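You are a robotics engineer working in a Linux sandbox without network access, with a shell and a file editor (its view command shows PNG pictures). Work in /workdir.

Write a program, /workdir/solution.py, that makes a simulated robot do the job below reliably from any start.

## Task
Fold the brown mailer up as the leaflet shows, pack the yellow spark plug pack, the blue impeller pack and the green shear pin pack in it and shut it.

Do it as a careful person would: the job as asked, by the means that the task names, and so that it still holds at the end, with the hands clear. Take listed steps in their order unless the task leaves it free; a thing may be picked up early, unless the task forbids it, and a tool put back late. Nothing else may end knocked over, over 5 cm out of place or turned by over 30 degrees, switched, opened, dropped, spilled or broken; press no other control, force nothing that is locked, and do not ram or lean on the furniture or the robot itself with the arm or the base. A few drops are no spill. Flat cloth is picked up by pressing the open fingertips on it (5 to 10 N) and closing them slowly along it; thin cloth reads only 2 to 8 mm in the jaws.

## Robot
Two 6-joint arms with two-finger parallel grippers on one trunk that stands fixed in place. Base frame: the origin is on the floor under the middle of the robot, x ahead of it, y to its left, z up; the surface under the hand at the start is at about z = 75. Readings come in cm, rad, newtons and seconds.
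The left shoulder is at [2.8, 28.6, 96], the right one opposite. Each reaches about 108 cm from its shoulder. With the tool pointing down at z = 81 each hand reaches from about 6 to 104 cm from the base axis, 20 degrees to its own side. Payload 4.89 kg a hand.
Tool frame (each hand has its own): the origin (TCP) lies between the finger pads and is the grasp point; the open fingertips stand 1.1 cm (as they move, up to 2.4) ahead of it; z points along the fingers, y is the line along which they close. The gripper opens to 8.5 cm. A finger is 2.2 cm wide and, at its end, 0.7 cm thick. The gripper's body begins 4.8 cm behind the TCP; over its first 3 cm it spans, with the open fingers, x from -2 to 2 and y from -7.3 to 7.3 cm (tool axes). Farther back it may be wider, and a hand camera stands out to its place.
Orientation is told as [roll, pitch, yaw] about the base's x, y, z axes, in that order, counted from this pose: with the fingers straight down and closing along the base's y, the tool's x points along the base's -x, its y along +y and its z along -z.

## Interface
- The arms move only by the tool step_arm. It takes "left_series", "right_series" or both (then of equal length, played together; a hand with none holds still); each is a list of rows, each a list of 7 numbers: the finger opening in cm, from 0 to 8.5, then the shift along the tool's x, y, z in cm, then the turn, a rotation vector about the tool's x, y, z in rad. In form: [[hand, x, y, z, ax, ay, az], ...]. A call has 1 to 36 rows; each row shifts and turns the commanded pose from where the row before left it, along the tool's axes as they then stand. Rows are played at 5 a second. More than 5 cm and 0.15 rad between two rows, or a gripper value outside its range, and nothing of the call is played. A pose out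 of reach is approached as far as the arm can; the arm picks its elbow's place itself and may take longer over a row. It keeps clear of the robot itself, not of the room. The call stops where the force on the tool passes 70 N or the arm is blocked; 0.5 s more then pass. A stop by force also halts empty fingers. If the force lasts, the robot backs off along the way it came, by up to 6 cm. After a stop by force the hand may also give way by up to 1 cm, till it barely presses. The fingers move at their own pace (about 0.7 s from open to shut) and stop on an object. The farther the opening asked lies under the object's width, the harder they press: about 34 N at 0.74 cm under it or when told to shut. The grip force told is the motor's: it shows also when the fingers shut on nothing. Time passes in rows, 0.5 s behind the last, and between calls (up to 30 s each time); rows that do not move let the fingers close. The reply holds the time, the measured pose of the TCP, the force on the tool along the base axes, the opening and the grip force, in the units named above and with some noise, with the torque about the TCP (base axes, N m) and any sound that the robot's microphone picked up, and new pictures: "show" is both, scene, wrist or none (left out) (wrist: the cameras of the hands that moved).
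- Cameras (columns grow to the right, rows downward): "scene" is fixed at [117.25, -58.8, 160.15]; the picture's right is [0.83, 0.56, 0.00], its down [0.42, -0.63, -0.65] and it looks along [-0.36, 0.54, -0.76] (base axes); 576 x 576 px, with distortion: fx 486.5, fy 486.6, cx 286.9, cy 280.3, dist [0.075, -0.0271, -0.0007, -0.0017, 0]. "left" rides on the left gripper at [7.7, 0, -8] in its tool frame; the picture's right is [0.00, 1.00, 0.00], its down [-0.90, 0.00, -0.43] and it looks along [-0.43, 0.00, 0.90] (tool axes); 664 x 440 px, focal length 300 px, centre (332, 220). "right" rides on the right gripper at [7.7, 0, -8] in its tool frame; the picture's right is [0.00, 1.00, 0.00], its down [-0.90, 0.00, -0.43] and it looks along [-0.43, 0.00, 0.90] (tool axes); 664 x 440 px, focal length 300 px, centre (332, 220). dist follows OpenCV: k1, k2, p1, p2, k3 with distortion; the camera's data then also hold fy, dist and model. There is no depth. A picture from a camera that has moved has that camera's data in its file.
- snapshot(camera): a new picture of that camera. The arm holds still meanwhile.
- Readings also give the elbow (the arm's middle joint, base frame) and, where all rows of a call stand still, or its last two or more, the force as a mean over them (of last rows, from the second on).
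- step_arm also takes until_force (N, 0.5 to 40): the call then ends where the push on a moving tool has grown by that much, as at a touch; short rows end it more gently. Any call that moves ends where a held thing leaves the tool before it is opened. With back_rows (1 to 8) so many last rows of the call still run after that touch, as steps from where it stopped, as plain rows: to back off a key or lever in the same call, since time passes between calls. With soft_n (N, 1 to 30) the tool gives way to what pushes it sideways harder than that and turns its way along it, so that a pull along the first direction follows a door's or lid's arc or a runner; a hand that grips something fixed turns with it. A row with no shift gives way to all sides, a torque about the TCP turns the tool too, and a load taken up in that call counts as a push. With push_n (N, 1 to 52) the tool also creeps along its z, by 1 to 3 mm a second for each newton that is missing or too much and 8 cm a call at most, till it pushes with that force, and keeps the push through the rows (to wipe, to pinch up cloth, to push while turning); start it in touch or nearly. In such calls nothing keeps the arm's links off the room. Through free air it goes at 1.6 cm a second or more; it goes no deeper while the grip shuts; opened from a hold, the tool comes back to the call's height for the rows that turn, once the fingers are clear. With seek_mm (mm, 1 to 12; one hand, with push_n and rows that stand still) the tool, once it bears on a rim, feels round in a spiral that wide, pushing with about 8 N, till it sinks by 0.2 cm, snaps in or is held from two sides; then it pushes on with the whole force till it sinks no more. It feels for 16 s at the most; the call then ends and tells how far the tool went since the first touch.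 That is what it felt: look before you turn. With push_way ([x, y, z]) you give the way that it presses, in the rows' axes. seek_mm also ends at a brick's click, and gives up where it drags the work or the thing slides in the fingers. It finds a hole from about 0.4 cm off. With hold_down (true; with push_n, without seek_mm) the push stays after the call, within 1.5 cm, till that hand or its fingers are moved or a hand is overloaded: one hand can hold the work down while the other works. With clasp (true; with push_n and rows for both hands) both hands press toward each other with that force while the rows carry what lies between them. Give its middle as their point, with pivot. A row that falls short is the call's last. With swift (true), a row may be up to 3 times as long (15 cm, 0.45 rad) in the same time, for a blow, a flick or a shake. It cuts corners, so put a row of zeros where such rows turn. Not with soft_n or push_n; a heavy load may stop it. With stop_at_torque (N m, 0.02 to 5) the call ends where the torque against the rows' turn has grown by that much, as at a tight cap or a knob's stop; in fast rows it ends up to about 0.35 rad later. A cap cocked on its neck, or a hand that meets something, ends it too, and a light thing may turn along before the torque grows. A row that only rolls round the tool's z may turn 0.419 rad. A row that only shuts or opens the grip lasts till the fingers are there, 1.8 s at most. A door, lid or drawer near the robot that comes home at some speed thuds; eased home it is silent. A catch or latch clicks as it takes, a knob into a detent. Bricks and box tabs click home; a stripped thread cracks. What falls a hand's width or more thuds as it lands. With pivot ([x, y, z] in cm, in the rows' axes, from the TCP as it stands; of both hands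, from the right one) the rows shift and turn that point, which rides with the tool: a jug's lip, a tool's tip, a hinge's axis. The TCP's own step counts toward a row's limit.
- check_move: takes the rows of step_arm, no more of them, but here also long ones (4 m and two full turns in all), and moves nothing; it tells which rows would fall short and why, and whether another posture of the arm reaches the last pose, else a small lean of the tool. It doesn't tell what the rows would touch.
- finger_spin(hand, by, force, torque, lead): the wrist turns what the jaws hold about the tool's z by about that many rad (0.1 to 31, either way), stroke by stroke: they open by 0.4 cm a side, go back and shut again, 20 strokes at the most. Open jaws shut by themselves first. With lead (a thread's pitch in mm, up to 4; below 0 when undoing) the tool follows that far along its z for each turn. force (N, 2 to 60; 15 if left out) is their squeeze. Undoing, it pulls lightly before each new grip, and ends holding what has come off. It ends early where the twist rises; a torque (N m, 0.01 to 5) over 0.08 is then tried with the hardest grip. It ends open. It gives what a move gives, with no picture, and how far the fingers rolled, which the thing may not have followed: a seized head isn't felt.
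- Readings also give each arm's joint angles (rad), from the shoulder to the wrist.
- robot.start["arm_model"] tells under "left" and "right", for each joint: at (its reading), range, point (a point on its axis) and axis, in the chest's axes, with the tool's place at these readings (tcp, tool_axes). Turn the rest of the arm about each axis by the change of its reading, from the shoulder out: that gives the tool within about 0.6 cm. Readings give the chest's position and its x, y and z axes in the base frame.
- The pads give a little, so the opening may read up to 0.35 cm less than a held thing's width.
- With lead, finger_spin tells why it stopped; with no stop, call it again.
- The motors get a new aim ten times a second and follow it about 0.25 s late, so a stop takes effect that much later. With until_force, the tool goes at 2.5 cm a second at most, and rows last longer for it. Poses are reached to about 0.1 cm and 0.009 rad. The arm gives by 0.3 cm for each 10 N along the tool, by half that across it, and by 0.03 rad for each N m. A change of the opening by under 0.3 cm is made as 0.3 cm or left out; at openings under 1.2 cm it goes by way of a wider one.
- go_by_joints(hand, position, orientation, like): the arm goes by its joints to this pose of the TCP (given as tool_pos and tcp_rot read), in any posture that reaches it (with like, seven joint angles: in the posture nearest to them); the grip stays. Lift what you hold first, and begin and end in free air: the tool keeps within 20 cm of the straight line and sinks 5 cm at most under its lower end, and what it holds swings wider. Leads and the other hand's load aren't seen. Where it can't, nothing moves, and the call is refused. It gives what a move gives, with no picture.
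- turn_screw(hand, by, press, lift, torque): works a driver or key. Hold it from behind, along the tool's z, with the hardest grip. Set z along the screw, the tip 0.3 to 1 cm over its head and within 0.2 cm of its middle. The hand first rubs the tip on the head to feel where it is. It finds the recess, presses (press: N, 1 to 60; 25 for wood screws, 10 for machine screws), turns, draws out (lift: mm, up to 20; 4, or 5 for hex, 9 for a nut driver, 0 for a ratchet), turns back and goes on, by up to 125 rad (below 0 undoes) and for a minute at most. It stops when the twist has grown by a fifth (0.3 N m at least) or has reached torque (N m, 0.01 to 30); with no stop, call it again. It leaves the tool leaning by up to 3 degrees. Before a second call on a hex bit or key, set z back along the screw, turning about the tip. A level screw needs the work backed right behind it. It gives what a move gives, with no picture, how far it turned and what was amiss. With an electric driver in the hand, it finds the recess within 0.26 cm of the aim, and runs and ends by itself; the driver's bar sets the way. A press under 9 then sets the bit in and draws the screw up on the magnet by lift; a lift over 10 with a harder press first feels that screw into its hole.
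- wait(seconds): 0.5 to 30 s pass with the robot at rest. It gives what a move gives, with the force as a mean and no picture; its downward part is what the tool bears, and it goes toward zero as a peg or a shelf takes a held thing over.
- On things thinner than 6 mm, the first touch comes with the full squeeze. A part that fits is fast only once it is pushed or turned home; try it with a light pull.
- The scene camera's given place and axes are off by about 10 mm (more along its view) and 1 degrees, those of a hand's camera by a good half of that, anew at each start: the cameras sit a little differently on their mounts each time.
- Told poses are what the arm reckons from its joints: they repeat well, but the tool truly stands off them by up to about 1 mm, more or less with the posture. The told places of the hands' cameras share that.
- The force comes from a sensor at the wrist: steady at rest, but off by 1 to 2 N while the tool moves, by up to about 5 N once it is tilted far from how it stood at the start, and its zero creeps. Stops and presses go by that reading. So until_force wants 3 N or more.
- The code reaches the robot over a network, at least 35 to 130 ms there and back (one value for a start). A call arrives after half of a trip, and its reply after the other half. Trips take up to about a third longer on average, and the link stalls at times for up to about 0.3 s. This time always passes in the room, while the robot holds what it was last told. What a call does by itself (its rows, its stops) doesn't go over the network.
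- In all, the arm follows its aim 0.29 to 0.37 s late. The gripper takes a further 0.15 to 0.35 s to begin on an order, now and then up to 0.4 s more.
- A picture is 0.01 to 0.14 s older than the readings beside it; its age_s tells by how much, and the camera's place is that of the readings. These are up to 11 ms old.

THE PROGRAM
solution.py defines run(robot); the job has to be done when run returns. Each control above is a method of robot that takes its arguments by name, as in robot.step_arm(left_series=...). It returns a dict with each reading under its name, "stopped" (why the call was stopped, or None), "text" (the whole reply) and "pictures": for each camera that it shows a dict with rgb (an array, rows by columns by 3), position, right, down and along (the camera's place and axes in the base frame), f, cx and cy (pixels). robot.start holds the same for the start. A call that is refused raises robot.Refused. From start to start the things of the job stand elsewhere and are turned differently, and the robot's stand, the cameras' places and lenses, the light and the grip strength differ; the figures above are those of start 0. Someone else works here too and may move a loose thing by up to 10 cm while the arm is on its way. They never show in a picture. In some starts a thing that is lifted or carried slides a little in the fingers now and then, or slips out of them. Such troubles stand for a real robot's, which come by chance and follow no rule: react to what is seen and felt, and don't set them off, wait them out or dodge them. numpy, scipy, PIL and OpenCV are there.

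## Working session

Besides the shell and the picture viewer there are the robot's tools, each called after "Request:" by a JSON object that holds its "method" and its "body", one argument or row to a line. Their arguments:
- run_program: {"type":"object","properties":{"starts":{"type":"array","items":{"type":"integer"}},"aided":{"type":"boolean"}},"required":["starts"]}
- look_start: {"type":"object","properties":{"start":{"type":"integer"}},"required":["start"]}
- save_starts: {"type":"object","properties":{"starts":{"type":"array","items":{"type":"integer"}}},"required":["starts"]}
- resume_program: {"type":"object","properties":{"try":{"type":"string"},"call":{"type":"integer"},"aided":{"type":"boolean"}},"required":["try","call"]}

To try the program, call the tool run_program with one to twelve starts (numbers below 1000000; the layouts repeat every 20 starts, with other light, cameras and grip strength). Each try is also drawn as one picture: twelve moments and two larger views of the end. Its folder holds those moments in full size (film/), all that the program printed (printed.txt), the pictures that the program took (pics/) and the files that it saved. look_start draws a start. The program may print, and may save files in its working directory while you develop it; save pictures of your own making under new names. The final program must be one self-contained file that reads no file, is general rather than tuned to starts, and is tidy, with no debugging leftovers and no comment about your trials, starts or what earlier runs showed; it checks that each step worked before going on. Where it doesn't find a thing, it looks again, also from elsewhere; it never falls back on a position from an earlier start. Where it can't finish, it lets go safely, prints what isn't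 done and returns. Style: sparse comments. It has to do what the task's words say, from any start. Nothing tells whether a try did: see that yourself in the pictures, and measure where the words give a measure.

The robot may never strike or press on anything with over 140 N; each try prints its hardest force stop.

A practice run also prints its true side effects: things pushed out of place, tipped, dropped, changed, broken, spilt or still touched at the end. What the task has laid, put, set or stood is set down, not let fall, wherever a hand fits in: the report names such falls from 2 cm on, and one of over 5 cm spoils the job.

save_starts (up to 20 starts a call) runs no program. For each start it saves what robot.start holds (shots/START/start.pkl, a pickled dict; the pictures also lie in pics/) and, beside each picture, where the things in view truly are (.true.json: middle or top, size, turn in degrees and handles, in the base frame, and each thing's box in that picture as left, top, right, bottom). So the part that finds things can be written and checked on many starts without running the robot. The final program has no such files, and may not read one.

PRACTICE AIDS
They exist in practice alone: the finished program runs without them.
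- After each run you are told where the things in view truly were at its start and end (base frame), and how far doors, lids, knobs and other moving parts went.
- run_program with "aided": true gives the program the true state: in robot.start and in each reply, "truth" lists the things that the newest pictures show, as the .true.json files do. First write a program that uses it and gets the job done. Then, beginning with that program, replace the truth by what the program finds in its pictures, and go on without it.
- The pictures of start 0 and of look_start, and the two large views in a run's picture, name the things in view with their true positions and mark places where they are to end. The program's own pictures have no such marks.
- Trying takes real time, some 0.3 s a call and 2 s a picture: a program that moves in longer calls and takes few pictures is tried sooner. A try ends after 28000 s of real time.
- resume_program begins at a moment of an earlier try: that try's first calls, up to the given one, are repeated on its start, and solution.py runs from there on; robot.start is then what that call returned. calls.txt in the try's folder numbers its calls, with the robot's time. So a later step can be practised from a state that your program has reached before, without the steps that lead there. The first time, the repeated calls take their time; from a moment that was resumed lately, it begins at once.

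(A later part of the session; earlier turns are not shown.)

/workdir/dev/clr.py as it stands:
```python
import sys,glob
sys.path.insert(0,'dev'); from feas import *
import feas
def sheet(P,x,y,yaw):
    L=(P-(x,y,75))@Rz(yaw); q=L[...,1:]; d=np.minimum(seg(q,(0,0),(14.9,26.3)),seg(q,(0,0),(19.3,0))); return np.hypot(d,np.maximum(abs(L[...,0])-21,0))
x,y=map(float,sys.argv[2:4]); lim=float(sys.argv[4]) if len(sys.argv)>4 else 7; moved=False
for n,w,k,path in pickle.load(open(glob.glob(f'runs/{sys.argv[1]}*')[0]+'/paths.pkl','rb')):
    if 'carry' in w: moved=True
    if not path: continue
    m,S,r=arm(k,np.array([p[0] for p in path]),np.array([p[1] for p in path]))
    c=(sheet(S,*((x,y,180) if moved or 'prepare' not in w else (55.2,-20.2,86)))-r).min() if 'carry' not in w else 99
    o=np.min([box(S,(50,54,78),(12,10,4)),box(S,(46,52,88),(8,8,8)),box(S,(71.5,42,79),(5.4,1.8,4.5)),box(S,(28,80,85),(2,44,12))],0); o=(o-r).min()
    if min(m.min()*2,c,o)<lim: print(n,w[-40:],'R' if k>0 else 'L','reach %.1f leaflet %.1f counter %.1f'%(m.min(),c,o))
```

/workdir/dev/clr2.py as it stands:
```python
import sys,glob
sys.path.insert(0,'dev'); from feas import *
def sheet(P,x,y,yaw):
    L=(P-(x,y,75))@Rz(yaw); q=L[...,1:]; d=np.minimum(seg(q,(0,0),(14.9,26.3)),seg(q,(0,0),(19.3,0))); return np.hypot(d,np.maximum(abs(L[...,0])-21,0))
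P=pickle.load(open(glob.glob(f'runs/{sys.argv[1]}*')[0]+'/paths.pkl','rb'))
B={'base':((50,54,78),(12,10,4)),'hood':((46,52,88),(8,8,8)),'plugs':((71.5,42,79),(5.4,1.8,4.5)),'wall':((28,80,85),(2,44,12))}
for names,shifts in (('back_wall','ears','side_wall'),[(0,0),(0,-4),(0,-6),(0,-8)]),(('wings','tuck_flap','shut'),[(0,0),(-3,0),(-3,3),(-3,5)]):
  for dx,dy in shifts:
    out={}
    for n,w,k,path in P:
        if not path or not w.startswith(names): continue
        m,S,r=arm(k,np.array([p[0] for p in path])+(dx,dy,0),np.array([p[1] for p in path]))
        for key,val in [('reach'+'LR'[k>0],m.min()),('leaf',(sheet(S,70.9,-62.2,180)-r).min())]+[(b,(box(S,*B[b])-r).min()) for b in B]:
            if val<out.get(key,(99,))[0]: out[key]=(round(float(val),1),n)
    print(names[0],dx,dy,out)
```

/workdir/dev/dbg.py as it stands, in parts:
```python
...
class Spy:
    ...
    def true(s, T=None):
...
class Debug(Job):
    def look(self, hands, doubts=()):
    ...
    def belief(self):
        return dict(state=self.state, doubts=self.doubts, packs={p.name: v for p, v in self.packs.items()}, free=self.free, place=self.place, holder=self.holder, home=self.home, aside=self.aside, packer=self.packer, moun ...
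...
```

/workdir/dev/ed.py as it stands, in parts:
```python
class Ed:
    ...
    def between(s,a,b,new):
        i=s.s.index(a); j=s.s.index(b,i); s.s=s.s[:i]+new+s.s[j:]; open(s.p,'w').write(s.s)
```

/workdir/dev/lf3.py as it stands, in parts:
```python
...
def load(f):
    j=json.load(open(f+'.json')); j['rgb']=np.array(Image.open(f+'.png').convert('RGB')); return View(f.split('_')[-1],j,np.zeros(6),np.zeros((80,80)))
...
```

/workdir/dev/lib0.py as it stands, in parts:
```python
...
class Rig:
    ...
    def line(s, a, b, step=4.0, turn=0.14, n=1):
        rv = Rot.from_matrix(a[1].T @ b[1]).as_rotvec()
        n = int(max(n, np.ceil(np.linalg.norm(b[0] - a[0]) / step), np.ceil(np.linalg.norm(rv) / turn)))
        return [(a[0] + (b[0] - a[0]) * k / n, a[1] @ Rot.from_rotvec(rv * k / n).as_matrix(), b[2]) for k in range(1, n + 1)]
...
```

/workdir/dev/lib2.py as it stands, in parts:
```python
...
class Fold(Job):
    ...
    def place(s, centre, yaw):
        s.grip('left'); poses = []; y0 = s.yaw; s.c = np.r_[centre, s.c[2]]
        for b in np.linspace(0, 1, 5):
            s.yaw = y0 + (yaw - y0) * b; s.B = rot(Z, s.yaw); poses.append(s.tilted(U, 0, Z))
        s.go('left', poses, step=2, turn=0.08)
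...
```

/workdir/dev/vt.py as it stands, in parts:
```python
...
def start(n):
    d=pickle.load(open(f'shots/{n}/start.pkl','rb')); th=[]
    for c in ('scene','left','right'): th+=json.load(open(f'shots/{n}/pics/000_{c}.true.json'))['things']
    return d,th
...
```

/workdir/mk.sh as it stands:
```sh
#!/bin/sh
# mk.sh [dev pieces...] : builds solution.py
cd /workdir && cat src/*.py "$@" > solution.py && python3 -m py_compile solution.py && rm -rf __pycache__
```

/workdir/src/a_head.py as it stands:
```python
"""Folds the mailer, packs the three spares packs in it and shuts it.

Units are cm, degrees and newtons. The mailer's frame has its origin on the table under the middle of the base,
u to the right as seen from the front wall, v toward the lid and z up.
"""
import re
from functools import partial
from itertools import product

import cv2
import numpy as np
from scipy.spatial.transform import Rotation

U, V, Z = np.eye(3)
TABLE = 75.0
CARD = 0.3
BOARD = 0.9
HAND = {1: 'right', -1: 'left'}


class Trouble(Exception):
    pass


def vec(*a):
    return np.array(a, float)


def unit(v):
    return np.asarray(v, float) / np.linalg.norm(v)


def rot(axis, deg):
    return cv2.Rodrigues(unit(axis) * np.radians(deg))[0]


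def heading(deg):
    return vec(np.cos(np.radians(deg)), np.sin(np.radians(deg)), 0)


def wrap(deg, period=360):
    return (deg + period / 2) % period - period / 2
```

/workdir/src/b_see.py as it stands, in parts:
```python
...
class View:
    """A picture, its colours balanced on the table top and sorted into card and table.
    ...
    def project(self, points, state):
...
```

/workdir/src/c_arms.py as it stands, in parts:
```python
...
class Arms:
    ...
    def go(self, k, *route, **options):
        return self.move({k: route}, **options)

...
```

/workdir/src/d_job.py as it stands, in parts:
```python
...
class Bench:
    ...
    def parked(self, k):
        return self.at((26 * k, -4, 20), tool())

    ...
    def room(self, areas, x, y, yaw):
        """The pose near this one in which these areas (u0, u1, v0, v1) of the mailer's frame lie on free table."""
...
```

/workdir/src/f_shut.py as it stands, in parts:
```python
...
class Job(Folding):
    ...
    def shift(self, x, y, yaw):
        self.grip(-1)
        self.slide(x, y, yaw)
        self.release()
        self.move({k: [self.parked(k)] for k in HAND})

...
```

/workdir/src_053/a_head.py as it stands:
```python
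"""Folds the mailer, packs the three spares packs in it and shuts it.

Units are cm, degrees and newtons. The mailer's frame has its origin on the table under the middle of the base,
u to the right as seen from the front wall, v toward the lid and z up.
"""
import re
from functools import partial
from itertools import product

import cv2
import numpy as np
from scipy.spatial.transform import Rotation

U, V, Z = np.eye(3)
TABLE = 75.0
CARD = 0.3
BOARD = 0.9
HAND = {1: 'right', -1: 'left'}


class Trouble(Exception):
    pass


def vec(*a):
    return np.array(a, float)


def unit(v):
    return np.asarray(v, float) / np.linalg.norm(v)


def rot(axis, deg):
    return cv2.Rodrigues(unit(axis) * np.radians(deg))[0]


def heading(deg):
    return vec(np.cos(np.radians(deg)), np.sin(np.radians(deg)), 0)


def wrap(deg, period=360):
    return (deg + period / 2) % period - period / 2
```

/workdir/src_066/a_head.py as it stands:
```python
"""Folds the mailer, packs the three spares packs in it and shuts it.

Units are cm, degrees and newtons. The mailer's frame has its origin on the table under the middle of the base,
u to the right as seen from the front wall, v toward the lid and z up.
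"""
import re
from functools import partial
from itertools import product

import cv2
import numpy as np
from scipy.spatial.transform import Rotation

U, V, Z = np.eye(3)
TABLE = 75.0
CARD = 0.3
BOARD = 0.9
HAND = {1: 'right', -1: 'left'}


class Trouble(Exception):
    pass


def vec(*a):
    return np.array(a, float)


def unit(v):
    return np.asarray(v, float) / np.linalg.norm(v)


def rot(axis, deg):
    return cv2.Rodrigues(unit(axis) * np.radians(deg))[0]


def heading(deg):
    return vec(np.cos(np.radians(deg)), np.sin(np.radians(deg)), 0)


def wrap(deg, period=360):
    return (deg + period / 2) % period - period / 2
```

```bash
cd /workdir; grep -h -o '{[^{}]*plug tester[^{}]*}' shots/{0,80,100,120,140}/pics/*.true.json | head -3; python3 - <<'E'
import pickle,json,glob
exec(''.join(open(f'src/{n}').read() for n in ('a_head.py','b_see.py')))
for n in 0,80,100,120,140:
  for f in glob.glob(f'shots/{n}/pics/*.true.json'):
    t=json.load(open(f)); t=t['things'] if isinstance(t,dict) else t
    for x in t:
        if 'tester' in x['name']: print(n,x)
out=[]
for n in 0,80,140:
    p=pickle.load(open(f'shots/{n}/start.pkl','rb'))['pictures']['scene']; v=View('scene',p,np.zeros(6),np.zeros((80,80)))
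    im=cv2.resize(p['rgb'],None,fx=3,fy=3,interpolation=cv2.INTER_CUBIC); c,h=vec(46,52,88),vec(8,8,8)
    P=np.array([c+h*s for s in product((-1,1),repeat=3)]); px=(v.project(P,{})+.5)*3
    for i in range(8):
        for j in range(i):
            if bin(i^j).count('1')==1: cv2.line(im,tuple(px[i].astype(int)),tuple(px[j].astype(int)),(0,255,0),1)
    m=px.mean(0).astype(int); im=np.pad(im,((300,300),(300,300),(0,0))); out.append(im[m[1]+140:m[1]+500,m[0]+130:m[0]+470])
cv2.imwrite('/tmp/m.png',np.hstack(out)[...,::-1])
E
```

```text
{"name": "plug tester hood", "centre": [48.2, 55.0, 87.7], "handles": [[51.5, 55.0, 91.3]], "moves": "turns", "axis": [0.0, -1.0, 0.0], "pivot": [40.5, 55.0, 88.8], "now": -0.0, "shut_open": [0.0, 100.0], "box": [620, 0, 664, 75]}
{"name": "plug tester hood", "centre": [48.2, 55.0, 87.7], "handles": [[51.5, 55.0, 91.3]], "moves": "turns", "axis": [0.0, -1.0, 0.0], "pivot": [40.5, 55.0, 88.8], "now": -0.0, "shut_open": [0.0, 100.0]}
{"name": "plug tester hood", "centre": [48.2, 55.0, 87.7], "handles": [[51.5, 55.0, 91.3]], "moves": "turns", "axis": [0.0, -1.0, 0.0], "pivot": [40.5, 55.0, 88.8], "now": -0.0, "shut_open": [0.0, 100.0]}
140 {'name': 'plug tester hood', 'centre': [48.2, 55.0, 87.7], 'handles': [[51.5, 55.0, 91.3]], 'moves': 'turns', 'axis': [0.0, -1.0, 0.0], 'pivot': [40.5, 55.0, 88.8], 'now': -0.0, 'shut_open': [0.0, 100.0]}
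140 {'name': 'plug tester hood', 'centre': [48.2, 55.0, 87.7], 'handles': [[51.5, 55.0, 91.3]], 'moves': 'turns', 'axis': [0.0, -1.0, 0.0], 'pivot': [40.5, 55.0, 88.8], 'now': -0.0, 'shut_open': [0.0, 100.0]}
140 {'name': 'plug tester hood', 'centre': [48.2, 55.0, 87.7], 'handles': [[51.5, 55.0, 91.3]], 'moves': 'turns', 'axis': [0.0, -1.0, 0.0], 'pivot': [40.5, 55.0, 88.8], 'now': -0.0, 'shut_open': [0.0, 100.0], 'box': [620, 0, 664, 75]}
```

View /tmp/m.png

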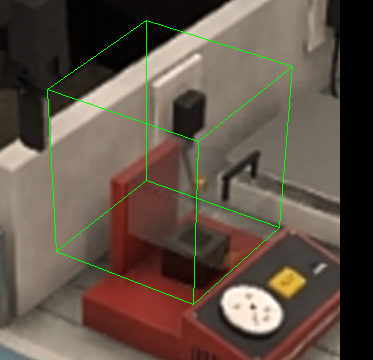

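```bash
cd /workdir; sed -i "s/'hood':((46,52,88),(8,8,8))/'hood':((45.5,55,85),(7.5,6.5,7))/" dev/clr2.py; sed -i "s/box(S,(46,52,88),(8,8,8))/box(S,(45.5,55,85),(7.5,6.5,7))/" dev/clr.py; python3 dev/clr2.py 075 | head -3; grep -E "^(28[3-7]|27[01]) " runs/075_start0/log.txt | cut -c1-140; grep -o "y=-[0-9.]*" runs/075_start0/log.txt | uniq | tr '\n' ' '
```

```text
back_wall 0 0 {'reachL': (13.8, 271), 'leaf': (9.4, 319), 'base': (8.5, 276), 'hood': (0.9, 287), 'plugs': (11.7, 274), 'wall': (1.0, 271), 'reachR': (12.4, 327)}
back_wall 0 -4 {'reachL': (15.6, 271), 'leaf': (5.9, 319), 'base': (8.9, 287), 'hood': (2.9, 287), 'plugs': (12.1, 274), 'wall': (1.9, 271), 'reachR': (10.5, 327)}
back_wall 0 -6 {'reachL': (16.6, 271), 'leaf': (4.1, 319), 'base': (8.9, 287), 'hood': (4.2, 287), 'plugs': (12.5, 274), 'wall': (2.8, 271), 'reachR': (9.7, 329)}
271 512s ears>ear L[-6.45 -2.86 1.65]F[0 0 1]g0.00 | LfrontE=149 
284 550s side_wall L[-26.07 -0.22 12.08]F[1 0 0]g0.00 | 
285 552s side_wall>tilt R[ 5.13 -6.34 5.24]F[-1 0 0]g0.27 | front=85 Router=5 Rtop=2 Rinner=2 y=-13.1 yaw=-89.1 
287 554s side_wall L[-21.64 -0.27  1.95]F[0 0 1]g0.00 | 
y=-22.4 y=-11.9 y=-11.7 y=-11.8 y=-11.7 y=-12.9 y=-13.1 y=-13.0 y=-12.8 y=-12.7 y=-12.8 y=-13.0 y=-9.6 y=-9.8 y=-10.0 y=-9.9 
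```

```bash
cd /workdir; python3 - <<'E'
import sys; sys.path.insert(0,'dev')
from ed import Ed
e=Ed('e_fold.py')
e("np.clip(self.state['y'] + 2, -12, 18)","np.clip(self.state['y'] + 2, -16, 18)")
e=Ed('f_shut.py')
e.between("        self.doubts, x = [], max(61","        self.look([1, -1])\n\n    def on_lid",'''        self.doubts, box = [], (-13, 13, -8, 9)
        self.go(self.packer, self.parked(self.packer))
        if self.home:
            self.shift(*self.room([box], self.home['x'] + 11, max(self.place[1], -7), -106))
        else:
            self.shift(*self.room([box, (-20, 20, 9, 22)], 61, min(self.place[1], 14), -106))
''')
E
python3 dev/res.py 075 9 'FIX=False' 'TRIES=3'; ./mk.sh dev/dbg.py dev/opt.py
```

```text
/workdir/runs/075_start0 call 396
```

```bash
cd /workdir; printf 'FIX=False\nTRIES=4\n' > dev/opt.py; ./mk.sh dev/dbg.py dev/opt.py; python3 -c "import solution"; rm -rf src_076; cp -r src src_076
```

```text
(no output)
```

Request:
{"method": "run_program", "body": {
  "starts": [20,40,60,80,100,120],
  "aided": true
}}

```text
start 20: the program ran to its end; ended at 147 s after 82 calls; force stops 1, the hardest at 70 N; side effects: none; picture: runs/076_start20/film.png
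truly, at the start (base frame, cm): brown mailer middle [89.5, -18.2, 75.1], turned 90.0 degrees; yellow spark plug pack middle [76.0, 14.5, 77.1], turned 88.0 degrees; brown mailer inside top [89.1, -18.2, 75.3], turned 90.0 degrees; blue impeller pack middle [83.0, 14.3, 77.2], turned 88.0 degrees; green shear pin pack middle [91.0, 14.0, 76.9], turned 88.0 degrees; mailer leaflet middle [45.4, -19.7, 88.3], turned 86.0 degrees; brown mailer tuck flap middle [62.3, -18.2, 75.1], turned to -0.0 degrees (shut 90.0, open 0.0); used spark plug middle [69.0, 44.5, 79.4], turned 0.0 degrees; brown mailer left lid wing middle [71.0, -29.7, 75.1], turned to 0.0 degrees (shut 90.0, open 0.0); used spark plug middle [72.6, 44.5, 79.4], turned 0.0 degrees; brown mailer lid middle [71.1, -18.2, 75.1], turned to -0.0 degrees (shut 90.0, open 0.0); plug tester hood middle [48.2, 55.0, 87.7], turned to -0.0 degrees (shut 0.0, open 100.0); spark plug block middle [72.6, 44.5, 76.5], turned 0.0 degrees; brown mailer left back ear middle [80.3, -30.9, 75.1], turned to 0.0 degrees (shut 90.0, open 0.0); brown mailer back wall middle [80.2, -18.2, 75.1], turned to -0.0 degrees (shut 90.0, open 0.0); spares board middle [84.5, 14.2, 75.4], turned 88.0 degrees
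truly, at the end (base frame, cm): brown mailer middle [61.2, -20.8, 75.2], turned 92.0 degrees; yellow spark plug pack middle [76.0, 14.5, 77.1], turned 88.0 degrees; brown mailer inside top [60.8, -20.9, 75.3], turned 92.0 degrees; blue impeller pack middle [83.0, 14.3, 77.2], turned 88.0 degrees; green shear pin pack middle [91.0, 14.0, 76.9], turned 88.0 degrees; brown mailer left inner wall middle [61.9, -41.2, 75.2], turned to 0.0 degrees (shut 90.0, open 0.0); brown mailer left back ear middle [52.5, -33.9, 75.2], turned to 0.7 degrees (shut 90.0, open 0.0); brown mailer right front ear middle [70.0, -7.8, 75.2], turned to 0.1 degrees (shut 90.0, open 0.0); brown mailer right inner wall middle [60.6, -0.4, 75.2], turned to 0.0 degrees (shut 90.0, open 0.0); brown mailer left wall top middle [61.8, -37.8, 75.2], turned to -0.0 degrees (shut 90.0, open 0.0); brown mailer right wall top middle [60.7, -3.9, 75.2], turned to -0.0 degrees (shut 90.0, open 0.0); brown mailer left outer wall middle [61.7, -34.3, 75.2], turned to 0.0 degrees (shut 90.0, open 0.0); brown mailer right outer wall middle [60.8, -7.4, 75.2], turned to 0.0 degrees (shut 90.0, open 0.0); brown mailer left lid wing middle [43.1, -33.0, 75.2], turned to 0.8 degrees (shut 90.0, open 0.0); brown mailer left front ear middle [70.8, -33.3, 75.2], turned to 0.1 degrees (shut 90.0, open 0.0); brown mailer right back ear middle [51.7, -8.4, 75.2], turned to 0.6 degrees (shut 90.0, open 0.0)
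truly, parts that move: brown mailer tuck flap turns from 90 (shut) to 0 (open) degrees: -0 at the start, -0 to 0.6 on the way, 0.6 at the end; brown mailer left lid wing turns from 90 (shut) to 0 (open) degrees: 0 at the start, 0 to 0.8 on the way, 0.8 at the end; brown mailer lid turns from 90 (shut) to 0 (open) degrees: -0 at the start, -0 to 0.1 on the way, -0 at the end; plug tester hood turns from 0 (shut) to 100 (open) degrees: -0 at the start, -0 to -0 on the way, -0 at the end; brown mailer left back ear turns from 90 (shut) to 0 (open) degrees: 0 at the start, 0 to 0.7 on the way, 0.7 at the end; brown mailer back wall turns from 90 (shut) to 0 (open) degrees: -0 at the start, -0.1 to -0 on the way, -0 at the end; brown mailer right lid wing turns from 90 (shut) to 0 (open) degrees: 0 at the start, 0 to 0.6 on the way, 0.6 at the end; brown mailer right back ear turns from 90 (shut) to 0 (open) degrees: 0 at the start, 0 to 0.6 on the way, 0.6 at the end
Traceback (most recent call last):
  File "solution.py", line 1450, in run
    job.prepare(); first = 0; st = spy.true(spy.truth)
    ~~~~~~~~~~~^^
  File "solution.py", line 742, in prepare
    self.bring_round()
    ~~~~~~~~~~~~~~~~^^
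  File "solution.py", line 824, in bring_round
    self.move({k: [(middle + share * way + rot(Z, share * spin) @ (p - middle), *rest)
    ~~~~~~~~~^^^^^^^^^^^^^^^^^^^^^^^^^^^^^^^^^^^^^^^^^^^^^^^^^^^^^^^^^^^^^^^^^^^^^^^^^
  File "solution.py", line 1368, in move
    return _move(self, routes, step, turn, *a, **k)
  File "solution.py", line 455, in move
    raise Trouble(stopped)
<run_path>.Trouble: stopped in row 3 (right hand): the force on the tool passed its limit at 70 N (the readings are from after the stop); the commanded pose is now the measured one

start 40: the program ran to its end; ended at 627 s after 339 calls; force stops 0; side effects: none; picture: runs/076_start40/film.png
truly, at the start (base frame, cm): brown mailer middle [89.5, -18.2, 75.1], turned 90.0 degrees; yellow spark plug pack middle [76.0, 14.5, 77.1], turned 88.0 degrees; brown mailer inside top [89.1, -18.2, 75.3], turned 90.0 degrees; blue impeller pack middle [83.0, 14.3, 77.2], turned 88.0 degrees; green shear pin pack middle [91.0, 14.0, 76.9], turned 88.0 degrees; mailer leaflet middle [45.4, -19.7, 88.3], turned 86.0 degrees; used spark plug middle [69.0, 44.5, 79.4], turned 0.0 degrees; used spark plug middle [72.6, 44.5, 79.4], turned 0.0 degrees; spark plug block middle [72.6, 44.5, 76.5], turned 0.0 degrees; brown mailer left lid wing middle [71.0, -29.7, 75.1], turned to 0.0 degrees (shut 90.0, open 0.0); brown mailer tuck flap middle [62.3, -18.2, 75.1], turned to -0.0 degrees (shut 90.0, open 0.0); brown mailer lid middle [71.1, -18.2, 75.1], turned to -0.0 degrees (shut 90.0, open 0.0); spares board middle [84.5, 14.2, 75.4], turned 88.0 degrees; brown mailer left back ear middle [80.3, -30.9, 75.1], turned to 0.0 degrees (shut 90.0, open 0.0); spark plug tester test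 key middle [56.6, 57.2, 80.0], slid to -0.0 (shut 0.0, open 0.2); brown mailer back wall middle [80.2, -18.2, 75.1], turned to -0.0 degrees (shut 90.0, open 0.0)
truly, at the end (base frame, cm): brown mailer middle [52.8, -15.8, 75.1], turned -89.0 degrees; yellow spark plug pack middle [76.0, 14.5, 77.1], turned 88.0 degrees; brown mailer inside top [53.2, -15.8, 75.3], turned -89.0 degrees; blue impeller pack middle [83.0, 14.3, 77.2], turned 88.0 degrees; green shear pin pack middle [91.0, 14.0, 76.9], turned 88.0 degrees; brown mailer right lid wing middle [59.2, -27.3, 87.5], turned to 0.5 degrees (shut 90.0, open 0.0); brown mailer right wall top middle [52.9, -25.8, 81.5], turned to 80.9 degrees (shut 90.0, open 0.0); spares board middle [84.5, 14.2, 75.4], turned 88.0 degrees; brown mailer right outer wall middle [52.9, -26.2, 78.3], turned to 89.6 degrees (shut 90.0, open 0.0); brown mailer right front ear middle [49.5, -25.9, 78.2], turned to 89.6 degrees (shut 90.0, open 0.0); brown mailer right inner wall middle [52.9, -25.5, 78.5], turned to 98.4 degrees (shut 90.0, open 0.0); brown mailer right back ear middle [56.4, -25.8, 78.2], turned to 89.5 degrees (shut 90.0, open 0.0); brown mailer tuck flap middle [59.1, -15.8, 96.2], turned to -0.2 degrees (shut 90.0, open 0.0); brown mailer lid middle [59.1, -15.8, 87.4], turned to 0.6 degrees (shut 90.0, open 0.0); brown mailer left lid wing middle [58.9, -4.2, 87.5], turned to 1.0 degrees (shut 90.0, open 0.0); brown mailer front wall middle [46.7, -15.9, 78.3], turned to 89.9 degrees (shut 90.0, open 0.0)
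truly, parts that move: brown mailer left lid wing turns from 90 (shut) to 0 (open) degrees: 0 at the start, 0 to 1.2 on the way, 1 at the end; brown mailer tuck flap turns from 90 (shut) to 0 (open) degrees: -0 at the start, -0.2 to 0.6 on the way, -0.2 at the end; brown mailer lid turns from 90 (shut) to 0 (open) degrees: -0 at the start, -0 to 4.5 on the way, 0.6 at the end; brown mailer left back ear turns from 90 (shut) to 0 (open) degrees: 0 at the start, -23.2 to 151.3 on the way, 89.5 at the end; spark plug tester test key slides from 0 (shut) to 2 (open) mm: -0 at the start, -0 to -0 on the way, -0 at the end; brown mailer back wall turns from 90 (shut) to 0 (open) degrees: -0 at the start, -0.1 to 89.2 on the way, 89.2 at the end; brown mailer right lid wing turns from 90 (shut) to 0 (open) degrees: 0 at the start, 0 to 0.7 on the way, 0.5 at the end; brown mailer right back ear turns from 90 (shut) to 0 (open) degrees: 0 at the start, -21 to 146 on the way, 89.5 at the end
TROUBLE 6 327 the left hand does not reach
TROUBLE 6 331 the left hand does not reach
TROUBLE 6 335 the left hand does not reach
TROUBLE 6 339 the left hand does not reach
end 6 627

start 60: the program ran to its end; ended at 150 s after 82 calls; force stops 1, the hardest at 70 N; side effects: none; picture: runs/076_start60/film.png
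truly, at the start (base frame, cm): brown mailer middle [89.5, -18.2, 75.1], turned 90.0 degrees; yellow spark plug pack middle [76.0, 14.5, 77.1], turned 88.0 degrees; brown mailer inside top [89.1, -18.2, 75.3], turned 90.0 degrees; blue impeller pack middle [83.0, 14.3, 77.2], turned 88.0 degrees; green shear pin pack middle [91.0, 14.0, 76.9], turned 88.0 degrees; mailer leaflet middle [45.4, -19.7, 88.3], turned 86.0 degrees; used spark plug middle [72.6, 44.5, 79.4], turned 0.0 degrees; used spark plug middle [69.0, 44.5, 79.4], turned 0.0 degrees; spark plug block middle [72.6, 44.5, 76.5], turned 0.0 degrees; brown mailer tuck flap middle [62.3, -18.2, 75.1], turned to -0.0 degrees (shut 90.0, open 0.0); brown mailer left lid wing middle [71.0, -29.7, 75.1], turned to 0.0 degrees (shut 90.0, open 0.0); brown mailer lid middle [71.1, -18.2, 75.1], turned to -0.0 degrees (shut 90.0, open 0.0); spares board middle [84.5, 14.2, 75.4], turned 88.0 degrees; plug tester hood middle [48.2, 55.0, 87.7], turned to -0.0 degrees (shut 0.0, open 100.0); spark plug tester test key middle [56.6, 57.2, 80.0], slid to -0.0 (shut 0.0, open 0.2); brown mailer left back ear middle [80.3, -30.9, 75.1], turned to 0.0 degrees (shut 90.0, open 0.0)
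truly, at the end (base frame, cm): brown mailer middle [61.2, -20.6, 75.2], turned 95.0 degrees; yellow spark plug pack middle [76.0, 14.5, 77.1], turned 88.0 degrees; brown mailer inside top [60.8, -20.6, 75.3], turned 95.0 degrees; blue impeller pack middle [83.0, 14.3, 77.2], turned 88.0 degrees; green shear pin pack middle [91.0, 14.0, 76.9], turned 88.0 degrees; brown mailer left inner wall middle [62.8, -41.0, 75.2], turned to 0.0 degrees (shut 90.0, open 0.0); brown mailer right front ear middle [69.3, -7.2, 75.2], turned to 0.1 degrees (shut 90.0, open 0.0); brown mailer left back ear middle [53.0, -34.0, 75.2], turned to 1.3 degrees (shut 90.0, open 0.0); brown mailer left wall top middle [62.5, -37.5, 75.2], turned to 0.0 degrees (shut 90.0, open 0.0); brown mailer right inner wall middle [59.5, -0.3, 75.2], turned to 0.0 degrees (shut 90.0, open 0.0); brown mailer right wall top middle [59.8, -3.7, 75.2], turned to -0.0 degrees (shut 90.0, open 0.0); brown mailer left outer wall middle [62.3, -34.1, 75.2], turned to 0.0 degrees (shut 90.0, open 0.0); brown mailer right outer wall middle [60.1, -7.2, 75.2], turned to 0.0 degrees (shut 90.0, open 0.0); brown mailer left lid wing middle [43.6, -33.6, 75.2], turned to 0.9 degrees (shut 90.0, open 0.0); brown mailer left front ear middle [71.3, -32.6, 75.2], turned to 0.1 degrees (shut 90.0, open 0.0); brown mailer right back ear middle [51.0, -8.6, 75.2], turned to 0.5 degrees (shut 90.0, open 0.0)
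truly, parts that move: brown mailer tuck flap turns from 90 (shut) to 0 (open) degrees: -0 at the start, -0 to 0.6 on the way, 0.6 at the end; brown mailer left lid wing turns from 90 (shut) to 0 (open) degrees: 0 at the start, 0 to 0.9 on the way, 0.9 at the end; brown mailer lid turns from 90 (shut) to 0 (open) degrees: -0 at the start, -0 to 0.1 on the way, 0.1 at the end; plug tester hood turns from 0 (shut) to 100 (open) degrees: -0 at the start, -0 to -0 on the way, -0 at the end; spark plug tester test key slides from 0 (shut) to 2 (open) mm: -0 at the start, -0 to -0 on the way, -0 at the end; brown mailer left back ear turns from 90 (shut) to 0 (open) degrees: 0 at the start, 0 to 1.3 on the way, 1.3 at the end; brown mailer right lid wing turns from 90 (shut) to 0 (open) degrees: 0 at the start, 0 to 0.9 on the way, 0.9 at the end; brown mailer right back ear turns from 90 (shut) to 0 (open) degrees: 0 at the start, 0 to 0.5 on the way, 0.5 at the end
Traceback (most recent call last):
  File "solution.py", line 1450, in run
    job.prepare(); first = 0; st = spy.true(spy.truth)
    ~~~~~~~~~~~^^
  File "solution.py", line 742, in prepare
    self.bring_round()
    ~~~~~~~~~~~~~~~~^^
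  File "solution.py", line 824, in bring_round
    self.move({k: [(middle + share * way + rot(Z, share * spin) @ (p - middle), *rest)
    ~~~~~~~~~^^^^^^^^^^^^^^^^^^^^^^^^^^^^^^^^^^^^^^^^^^^^^^^^^^^^^^^^^^^^^^^^^^^^^^^^^
  File "solution.py", line 1368, in move
    return _move(self, routes, step, turn, *a, **k)
  File "solution.py", line 455, in move
    raise Trouble(stopped)
<run_path>.Trouble: stopped in row 4 (right hand): the force on the tool passed its limit at 70 N (the readings are from after the stop); the commanded pose is now the measured one

start 80: the program ran to its end; ended at 844 s after 415 calls; force stops 0; side effects: none; picture: runs/076_start80/film.png
truly, at the start (base frame, cm): brown mailer middle [89.5, -18.2, 75.1], turned 90.0 degrees; yellow spark plug pack middle [76.0, 14.5, 77.1], turned 88.0 degrees; brown mailer inside top [89.1, -18.2, 75.3], turned 90.0 degrees; blue impeller pack middle [83.0, 14.3, 77.2], turned 88.0 degrees; green shear pin pack middle [91.0, 14.0, 76.9], turned 88.0 degrees; mailer leaflet middle [45.4, -19.7, 88.3], turned 86.0 degrees; brown mailer left lid wing middle [71.0, -29.7, 75.1], turned to 0.0 degrees (shut 90.0, open 0.0); brown mailer tuck flap middle [62.3, -18.2, 75.1], turned to -0.0 degrees (shut 90.0, open 0.0); brown mailer lid middle [71.1, -18.2, 75.1], turned to -0.0 degrees (shut 90.0, open 0.0); brown mailer left back ear middle [80.3, -30.9, 75.1], turned to 0.0 degrees (shut 90.0, open 0.0); brown mailer back wall middle [80.2, -18.2, 75.1], turned to -0.0 degrees (shut 90.0, open 0.0); used spark plug middle [69.0, 44.5, 79.4], turned 0.0 degrees; used spark plug middle [72.6, 44.5, 79.4], turned 0.0 degrees; brown mailer left wall top middle [89.5, -35.2, 75.1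], turned to 0.0 degrees (shut 90.0, open 0.0); brown mailer left outer wall middle [89.5, -31.7, 75.1], turned to 0.0 degrees (shut 90.0, open 0.0); spares board middle [84.5, 14.2, 75.4], turned 88.0 degrees
truly, at the end (base frame, cm): brown mailer left wall top middle [69.4, 2.8, 81.5], turned to 85.1 degrees (shut 90.0, open 0.0); brown mailer right wall top middle [63.3, -16.3, 81.5], turned to 83.7 degrees (shut 90.0, open 0.0); mailer leaflet middle [44.6, -19.4, 88.3], turned 86.0 degrees; brown mailer left lid wing middle [69.2, 2.0, 78.9], turned to 89.0 degrees (shut 90.0, open 0.0); brown mailer left outer wall middle [69.5, 3.1, 78.3], turned to 89.6 degrees (shut 90.0, open 0.0); brown mailer left inner wall middle [69.3, 2.4, 78.4], turned to 94.2 degrees (shut 90.0, open 0.0); brown mailer right outer wall middle [63.2, -16.6, 78.3], turned to 89.6 degrees (shut 90.0, open 0.0); brown mailer right lid wing middle [63.6, -15.6, 78.9], turned to 89.0 degrees (shut 90.0, open 0.0); brown mailer right inner wall middle [63.5, -16.0, 78.4], turned to 95.7 degrees (shut 90.0, open 0.0); spark plug block middle [72.6, 44.5, 76.5], turned 0.0 degrees; brown mailer lid middle [66.4, -6.8, 81.3], turned to 90.4 degrees (shut 90.0, open 0.0); spares board middle [84.5, 14.2, 75.4], turned 88.0 degrees; brown mailer front wall middle [60.5, -4.9, 78.3], turned to 89.1 degrees (shut 90.0, open 0.0); brown mailer tuck flap middle [60.8, -5.0, 78.3], turned to 89.2 degrees (shut 90.0, open 0.0)
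truly, parts that move: brown mailer left lid wing turns from 90 (shut) to 0 (open) degrees: 0 at the start, 0 to 90.3 on the way, 89 at the end; brown mailer tuck flap turns from 90 (shut) to 0 (open) degrees: -0 at the start, -1 to 109.8 on the way, 89.2 at the end; brown mailer lid turns from 90 (shut) to 0 (open) degrees: -0 at the start, -0 to 90.4 on the way, 90.4 at the end; brown mailer left back ear turns from 90 (shut) to 0 (open) degrees: 0 at the start, -25 to 148.8 on the way, 89.6 at the end; brown mailer back wall turns from 90 (shut) to 0 (open) degrees: -0 at the start, -0.1 to 91.2 on the way, 91.2 at the end; brown mailer left wall top turns from 90 (shut) to 0 (open) degrees: 0 at the start, -0.5 to 86.9 on the way, 85.1 at the end; brown mailer left outer wall turns from 90 (shut) to 0 (open) degrees: 0 at the start, -0.1 to 90.4 on the way, 89.6 at the end; brown mailer right lid wing turns from 90 (shut) to 0 (open) degrees: 0 at the start, 0 to 89.4 on the way, 89 at the end
end 14 844

start 100: the program ran to its end; ended at 81 s after 43 calls; force stops 1, the hardest at 70 N; side effects: spares lid is still touched; picture: runs/076_start100/film.png
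truly, at the start (base frame, cm): brown mailer middle [89.5, -18.2, 75.1], turned 90.0 degrees; yellow spark plug pack middle [76.0, 14.5, 77.1], turned 88.0 degrees; brown mailer inside top [89.1, -18.2, 75.3], turned 90.0 degrees; blue impeller pack middle [83.0, 14.3, 77.2], turned 88.0 degrees; green shear pin pack middle [91.0, 14.0, 76.9], turned 88.0 degrees; mailer leaflet middle [45.4, -19.7, 88.3], turned 86.0 degrees; brown mailer tuck flap middle [62.3, -18.2, 75.1], turned to -0.0 degrees (shut 90.0, open 0.0); brown mailer lid middle [71.1, -18.2, 75.1], turned to -0.0 degrees (shut 90.0, open 0.0); brown mailer left lid wing middle [71.0, -29.7, 75.1], turned to 0.0 degrees (shut 90.0, open 0.0); brown mailer right lid wing middle [71.0, -6.6, 75.1], turned to 0.0 degrees (shut 90.0, open 0.0); used spark plug middle [69.0, 44.5, 79.4], turned 0.0 degrees; brown mailer back wall middle [80.2, -18.2, 75.1], turned to -0.0 degrees (shut 90.0, open 0.0); spares board middle [84.5, 14.2, 75.4], turned 88.0 degrees; used spark plug middle [72.6, 44.5, 79.4], turned 0.0 degrees; brown mailer left back ear middle [80.3, -30.9, 75.1], turned to 0.0 degrees (shut 90.0, open 0.0); spark plug block middle [72.6, 44.5, 76.5], turned 0.0 degrees
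truly, at the end (base frame, cm): brown mailer middle [66.8, -19.3, 75.2], turned 91.0 degrees; yellow spark plug pack middle [76.0, 14.5, 77.1], turned 88.0 degrees; brown mailer inside top [66.4, -19.3, 75.3], turned 91.0 degrees; blue impeller pack middle [83.0, 14.3, 77.2], turned 88.0 degrees; green shear pin pack middle [91.0, 14.0, 76.9], turned 88.0 degrees; brown mailer lid middle [48.4, -19.5, 75.1], turned to 0.0 degrees (shut 90.0, open 0.0); brown mailer back wall middle [57.5, -19.4, 75.2], turned to -0.0 degrees (shut 90.0, open 0.0); brown mailer tuck flap middle [39.6, -19.7, 75.2], turned to 0.5 degrees (shut 90.0, open 0.0); brown mailer left lid wing middle [48.5, -31.1, 75.2], turned to 0.9 degrees (shut 90.0, open 0.0); brown mailer right lid wing middle [48.1, -8.0, 75.2], turned to 0.8 degrees (shut 90.0, open 0.0); brown mailer left back ear middle [57.8, -32.2, 75.2], turned to 0.5 degrees (shut 90.0, open 0.0); brown mailer right back ear middle [57.5, -6.7, 75.2], turned to 0.4 degrees (shut 90.0, open 0.0); brown mailer left outer wall middle [67.0, -32.8, 75.2], turned to 0.0 degrees (shut 90.0, open 0.0); brown mailer right outer wall middle [66.7, -5.8, 75.2], turned to -0.0 degrees (shut 90.0, open 0.0); brown mailer left wall top middle [67.1, -36.3, 75.2], turned to 0.1 degrees (shut 90.0, open 0.0); brown mailer right wall top middle [66.6, -2.3, 75.2], turned to 0.0 degrees (shut 90.0, open 0.0)
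truly, parts that move: brown mailer tuck flap turns from 90 (shut) to 0 (open) degrees: -0 at the start, -0 to 0.5 on the way, 0.5 at the end; brown mailer lid turns from 90 (shut) to 0 (open) degrees: -0 at the start, -0 to -0 on the way, 0 at the end; brown mailer left lid wing turns from 90 (shut) to 0 (open) degrees: 0 at the start, 0 to 0.9 on the way, 0.9 at the end; brown mailer right lid wing turns from 90 (shut) to 0 (open) degrees: 0 at the start, 0 to 0.8 on the way, 0.8 at the end; brown mailer back wall turns from 90 (shut) to 0 (open) degrees: -0 at the start, -0 to -0 on the way, -0 at the end; brown mailer left back ear turns from 90 (shut) to 0 (open) degrees: 0 at the start, 0 to 0.5 on the way, 0.5 at the end; brown mailer right back ear turns from 90 (shut) to 0 (open) degrees: 0 at the start, 0 to 0.4 on the way, 0.4 at the end; brown mailer right wall top turns from 90 (shut) to 0 (open) degrees: 0 at the start, 0 to 0 on the way, 0 at the end
Traceback (most recent call last):
  File "solution.py", line 1450, in run
    job.prepare(); first = 0; st = spy.true(spy.truth)
    ~~~~~~~~~~~^^
  File "solution.py", line 742, in prepare
    self.bring_round()
    ~~~~~~~~~~~~~~~~^^
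  File "solution.py", line 824, in bring_round
    self.move({k: [(middle + share * way + rot(Z, share * spin) @ (p - middle), *rest)
    ~~~~~~~~~^^^^^^^^^^^^^^^^^^^^^^^^^^^^^^^^^^^^^^^^^^^^^^^^^^^^^^^^^^^^^^^^^^^^^^^^^
  File "solution.py", line 1368, in move
    return _move(self, routes, step, turn, *a, **k)
  File "solution.py", line 455, in move
    raise Trouble(stopped)
<run_path>.Trouble: stopped in row 36 (right hand): the force on the tool passed its limit at 70 N (the readings are from after the stop); the commanded pose is now the measured one

start 120: the program ran to its end; ended at 800 s after 400 calls; force stops 0; side effects: none; picture: runs/076_start120/film.png
truly, at the start (base frame, cm): brown mailer middle [89.5, -18.2, 75.1], turned 90.0 degrees; yellow spark plug pack middle [76.0, 14.5, 77.1], turned 88.0 degrees; brown mailer inside top [89.1, -18.2, 75.3], turned 90.0 degrees; blue impeller pack middle [83.0, 14.3, 77.2], turned 88.0 degrees; green shear pin pack middle [91.0, 14.0, 76.9], turned 88.0 degrees; mailer leaflet middle [45.4, -19.7, 88.3], turned 86.0 degrees; brown mailer tuck flap middle [62.3, -18.2, 75.1], turned to -0.0 degrees (shut 90.0, open 0.0); brown mailer lid middle [71.1, -18.2, 75.1], turned to -0.0 degrees (shut 90.0, open 0.0); used spark plug middle [69.0, 44.5, 79.4], turned 0.0 degrees; used spark plug middle [72.6, 44.5, 79.4], turned 0.0 degrees; brown mailer left lid wing middle [71.0, -29.7, 75.1], turned to 0.0 degrees (shut 90.0, open 0.0); spares board middle [84.5, 14.2, 75.4], turned 88.0 degrees; brown mailer right lid wing middle [71.0, -6.6, 75.1], turned to 0.0 degrees (shut 90.0, open 0.0); spark plug block middle [72.6, 44.5, 76.5], turned 0.0 degrees; brown mailer back wall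 middle [80.2, -18.2, 75.1], turned to -0.0 degrees (shut 90.0, open 0.0); brown mailer left back ear middle [80.3, -30.9, 75.1], turned to 0.0 degrees (shut 90.0, open 0.0)
truly, at the end (base frame, cm): brown mailer left wall top middle [69.6, 2.6, 81.5], turned to 79.7 degrees (shut 90.0, open 0.0); mailer leaflet middle [45.6, -20.0, 88.3], turned 86.0 degrees; brown mailer right wall top middle [64.1, -16.7, 81.5], turned to 81.2 degrees (shut 90.0, open 0.0); brown mailer left lid wing middle [69.4, 1.9, 78.9], turned to 89.0 degrees (shut 90.0, open 0.0); brown mailer left outer wall middle [69.7, 2.9, 78.3], turned to 89.6 degrees (shut 90.0, open 0.0); brown mailer left inner wall middle [69.5, 2.2, 78.5], turned to 99.6 degrees (shut 90.0, open 0.0); used spark plug middle [69.0, 44.5, 79.4], turned 0.0 degrees; brown mailer right outer wall middle [64.1, -17.0, 78.3], turned to 89.6 degrees (shut 90.0, open 0.0); brown mailer right lid wing middle [64.4, -15.9, 78.9], turned to 89.0 degrees (shut 90.0, open 0.0); brown mailer right inner wall middle [64.2, -16.3, 78.5], turned to 98.1 degrees (shut 90.0, open 0.0); used spark plug middle [72.6, 44.5, 79.4], turned 0.0 degrees; spark plug block middle [72.6, 44.5, 76.5], turned 0.0 degrees; brown mailer lid middle [66.9, -7.0, 81.3], turned to 90.4 degrees (shut 90.0, open 0.0); spares board middle [84.5, 14.2, 75.4], turned 88.0 degrees; brown mailer front wall middle [60.9, -5.3, 78.3], turned to 89.2 degrees (shut 90.0, open 0.0); brown mailer tuck flap middle [61.2, -5.4, 78.3], turned to 89.2 degrees (shut 90.0, open 0.0)
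truly, parts that move: brown mailer tuck flap turns from 90 (shut) to 0 (open) degrees: -0 at the start, -0 to 108.8 on the way, 89.2 at the end; brown mailer lid turns from 90 (shut) to 0 (open) degrees: -0 at the start, -0 to 90.4 on the way, 90.4 at the end; brown mailer left lid wing turns from 90 (shut) to 0 (open) degrees: 0 at the start, 0 to 89.4 on the way, 89 at the end; brown mailer right lid wing turns from 90 (shut) to 0 (open) degrees: 0 at the start, 0 to 91.1 on the way, 89 at the end; brown mailer back wall turns from 90 (shut) to 0 (open) degrees: -0 at the start, -0.1 to 91.2 on the way, 91.2 at the end; brown mailer left back ear turns from 90 (shut) to 0 (open) degrees: 0 at the start, -22.8 to 150.3 on the way, 89.6 at the end; brown mailer right back ear turns from 90 (shut) to 0 (open) degrees: 0 at the start, -22 to 149.1 on the way, 89.6 at the end; brown mailer left wall top turns from 90 (shut) to 0 (open) degrees: 0 at the start, -0.5 to 80.6 on the way, 79.7 at the end
end 14 800
```

```bash
cd /workdir; for s in 20 60 100; do grep -E "^[0-9]+ .*bring_round" runs/076_start$s/log.txt | sed 's/prepare>bring_round//' | tail -7 | cut -c1-130; done; grep -E "^(32[0-7]) |spot 32|spot 11[0-9]" runs/076_start40/log.txt | cut -c1-220; for s in 40 80 120; do grep -E "bring_round " runs/076_start$s/log.txt | sed 's/prepare>bring_round//' | awk 'NR%2' | cut -c1-130; done
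```

```text
76 138s >press R[-19.75  7.37  0.23]F[0 0 0]g0.00 | 
77 139s >press R[-19.77  7.37 -0.07]F[0 0 1]g0.00 | 
78 140s >press R[-19.77  7.37 -0.07]F[0 1 8]g0.00 | 
79 144s >press R[-19.77  7.37 -0.08]F[ 0 2 11]g0.00 L[19.9 -7.39 0.31]F[0 0 0]g0.00 | 
80 145s >press R[-19.77  7.37 -0.08]F[ 0 2 11]g0.00 L[19.93 -7.38 -0.04]F[0 1 0]g0.00 | 
81 146s >press R[-19.77  7.37 -0.08]F[ 0 2 11]g0.00 L[19.93 -7.37 -0.05]F[1 3 8]g0.00 | 
82 147s  R[-19.84  6.38 -0.07]F[ 0 -1 4]g0.00 L[20.19 -6.92 -0.02]F[0 1 0]g0.00 | yaw=91.7 stopped in row 3 (right hand): the forc
76 140s >press R[-19.96  7.27  0.23]F[-1 0 0]g0.00 | 
77 142s >press R[-19.97  7.23 -0. ]F[0 1 3]g0.00 | 
78 143s >press R[-19.97  7.24 -0. ]F[ 0 3 11]g0.00 | 
79 146s >press R[-19.97  7.24 -0. ]F[ 0 3 11]g0.00 L[19.9 -7.53 0.25]F[0 1 0]g0.00 | 
80 148s >press R[-19.97  7.24 -0. ]F[ 0 3 11]g0.00 L[19.92 -7.5 -0.02]F[-1 0 1]g0.00 | 
81 149s >press R[-19.97  7.24 -0. ]F[ 0 2 11]g0.00 L[19.92 -7.5 -0.03]F[0 1 6]g0.00 | 
82 150s  R[-20.03  6.22 -0. ]F[-1 0 0]g0.00 L[20.52 -6.46 0.03]F[0 0 0]g0.00 | x=61.2 y=-20.6 yaw=94.6 stopped in row 4 (right han
40 70s >press R[-0.18 9.01 0.5 ]F[0 0 0]g0.00 | 
41 72s >press R[-0.22 9.1  0.26]F[-2 1 8]g0.00 | 
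42 73s >press R[-0.21 9.1  0.25]F[ 0 3 18]g0.00 | 
43 81s  R[-2.26 39.13 0.27]F[0 1 0]g0.00 | x=66.8 y=-19.3 stopped in row 36 (right hand): the force on the tool passed its limit a
320 606s side_wall R[13.96 -2.05 15.95]F[0 0 0]g0.00 | 
321 607s side_wall>look>look R[13.95 -2.04 15.95]F[0 0 0]g0.00 | 
323 608s pack>shift>slide L[-4.25 -6.34 3.01]F[ 1 0 -2]g0.29 | x=52.8 
324 610s pack>shift>release>set_gap L[-4.29 -6.33 3.13]F[ 1 0 -1]g3.48 | 
325 611s pack>shift>release L[-6.7 -6.35 9.69]F[ 1 0 -2]g3.48 | 
326 614s pack>shift R[25.98 -4.04 20. ]F[ 0 -1 0]g0.00 L[-25.97 -4.02 20.04]F[ 0 1 -1]g0.00 | 
327 617s pack>approach L[-17.39 36.34 15.49]F[ 0 1 -1]g5.43 |  left hand out of reach, approached as far as the arm can: row 12 (row 12: joint 3 at its end (1 is at the shoulder); short by 1.2 cm and 0.035 rad)
43 83s  R[-2.05 39.  0.26]F[ 0 -9 23]g0.00 | x=66.5 y=-19.3 
61 115s  R[-2.68 14.78 0.25]F[ 2 -7 17]g0.00 | x=61.1 y=-20.8 
82 152s  R[-19.19 18.46 -0.02]F[-5 -5 12]g0.00 L[ 9.82 -12.62  0.02]F[4 3 9]g0.00 | x=59.2 y=-25.2 yaw=24.3 
107 195s  R[-18.29 -7.1  -0. ]F[ 4 -6 12]g0.00 L[23.78 7.68 0.01]F[-1 5 8]g0.00 | x=57.2 y=-26.1 yaw=-70.8 
129 232s  R[ 0.53 -5.77 0.25]F[-2 6 21]g0.00 | x=53.6 y=-27.7 
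150 270s  R[19.77 0.47 0.01]F[1 4 8]g0.00 L[-22.95  0.3  0.01]F[ 1 -5 8]g0.00 | x=53.4 y=-26.5 yaw=-89.4 
43 87s  R[-2.34 37.68 0.23]F[ 0 -9 22]g0.00 | x=67.1 y=-19.8 yaw=88.9 
61 121s  R[-4.18 14.84 0.22]F[ 4 -7 19]g0.00 | x=61.6 y=-22.0 
82 160s  R[-19.3  18.47 -0.02]F[-4 -5 9]g0.00 L[ 10.12 -12.43 -0.08]F[5 3 9]g0.00 | x=59.9 y=-26.0 yaw=24.3 
103 201s  R[-18.56 -6.81 -0. ]F[ 3 -5 10]g0.00 L[23.87 7.54 -0.09]F[-2 7 12]g0.00 | x=55.1 y=-22.1 yaw=-83.1 
43 86s  R[-2.26 39.15 0.21]F[ 1 -7 20]g0.00 | x=65.8 y=-19.5 
61 120s  R[-4.44 13.51 0.21]F[ 2 -7 21]g0.00 | x=61.5 y=-21.8 
82 159s  R[-19.24 18.44 -0.06]F[-3 -3 7]g0.00 L[ 9.97 -12.51 -0.04]F[ 5 3 10]g0.00 | x=59.8 y=-26.0 yaw=24.3 
103 198s  R[-18.3  -6.9  -0.03]F[ 3 -5 10]g0.00 L[23.86 7.51 -0.03]F[-1 6 10]g0.00 | x=55.1 y=-22.3 yaw=-83.1 
```

```bash
cd /workdir; for s in 40 80 120 20; do grep -E "spot [0-9]+ green" runs/076_start$s/log.txt | sed 's/\[([0-9].*), \(([0-9]*, [0-9.]*)\)\]/\1/; s/(.true.*//' | tr -s ' ' | tr '\n' ';' | cut -c1-600; echo; done; python3 -c "
import pickle;B=pickle.load(open('runs/076_start40/belief.pkl','rb'))[0];print(B[6]['packs'])" | sed 's/np.float64//g; s/\(\.[0-9]\)[0-9]*/\1/g'
```

```text
 spot 9 green (219, 0.95) [ 0.14 -0.29 0.04 -0.35] ; spot 38 green (0, 0.0) None ; spot 56 green (0, 0.0) None ; spot 74 green (37, 0.9) [ 14.58 -11.37 -0.03 2.21] ; spot 99 green (39, 0.8) [ 14.38 -16.89 -0.04 -2. ] ; spot 124 green (48, 0.96) [ 14.57 -15.12 -0.03 0.63] ; spot 142 green (44, 0.81) [ 15.62 -15.8 -0.84 -1.22] ; spot 163 green (45, 0.96) [ 14.52 -16.14 -0.04 -0.25] ;

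 spot 9 green (263, 0.97) [ 0.05 0.1 0.01 -0.19] ; spot 38 green (202, 0.96) [-0.06 0.05 0.04 -0.61] ; spot 56 green (137, 1.0) [0.02 0.01 0.05 1.19] ; spot 74 green (128, 0.99) [0.08 0.02 0.05 0.15] ; spot 95 green (112, 0.98) [-0.14 -0.18 0.03 -0.48] ; spot 116 green (101, 0.94) [-0.15 0.01 0.02 4.87] ; spot 294 green (54, 1.0) [-0.04 -0.07 -0.03 0.46] ; spot 296 green (65, 1.0) [-0.03 -0.05 -0.03 0.35] ; spot 311 green (32, 0.82) [ 0.06 -0.03 0.01 0.93] ;

 spot 9 green (211, 0.97) [ 0.21 -0.18 0.03 -0.58] ; spot 38 green (211, 0.97) [ 0.21 -0.21 0.08 -0.49] ; spot 56 green (79, 0.73) [-0.03 -0.32 -0.01 36.1 ] ; spot 74 green (86, 0.98) [ 0.37 -0.07 0.03 1.61] ; spot 95 green (93, 0.96) [ 0.11 -0.38 0.06 0.1 ] ; spot 116 green (106, 1.0) [ 0.23 -0.14 -0. 0.01] ; spot 279 green (55, 1.0) [ 0.07 -0.19 0.01 0.25] ; spot 281 green (60, 1.0) [ 0.02 -0.2 -0.03 0.05] ; spot 296 green (38, 0.93) [ 0.2 -0.09 0. 0.45] ;

 spot 9 green (252, 0.96) [ 0.04 0.04 0.04 -0.49] ; spot 38 green (0, 0.0) None ; spot 56 green (31, 0.94) [ 14.66 -11.02 -0.01 3.92] ; spot 74 green (136, 0.98) [ 0.08 -0.02 -0.01 0.53] ;

{'green shear pin pack': {'x': (105.5), 'y': (-2.1), 'z': (0.8), 'yaw': (87.7)}, 'yellow spark plug pack': {'x': (76.2), 'y': (14.1), 'z': (0.9), 'yaw': (86.7)}, 'blue impeller pack': {'x': (81.2), 'y': (12.7), 'z': (0.8), 'yaw': (53.1)}}
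```

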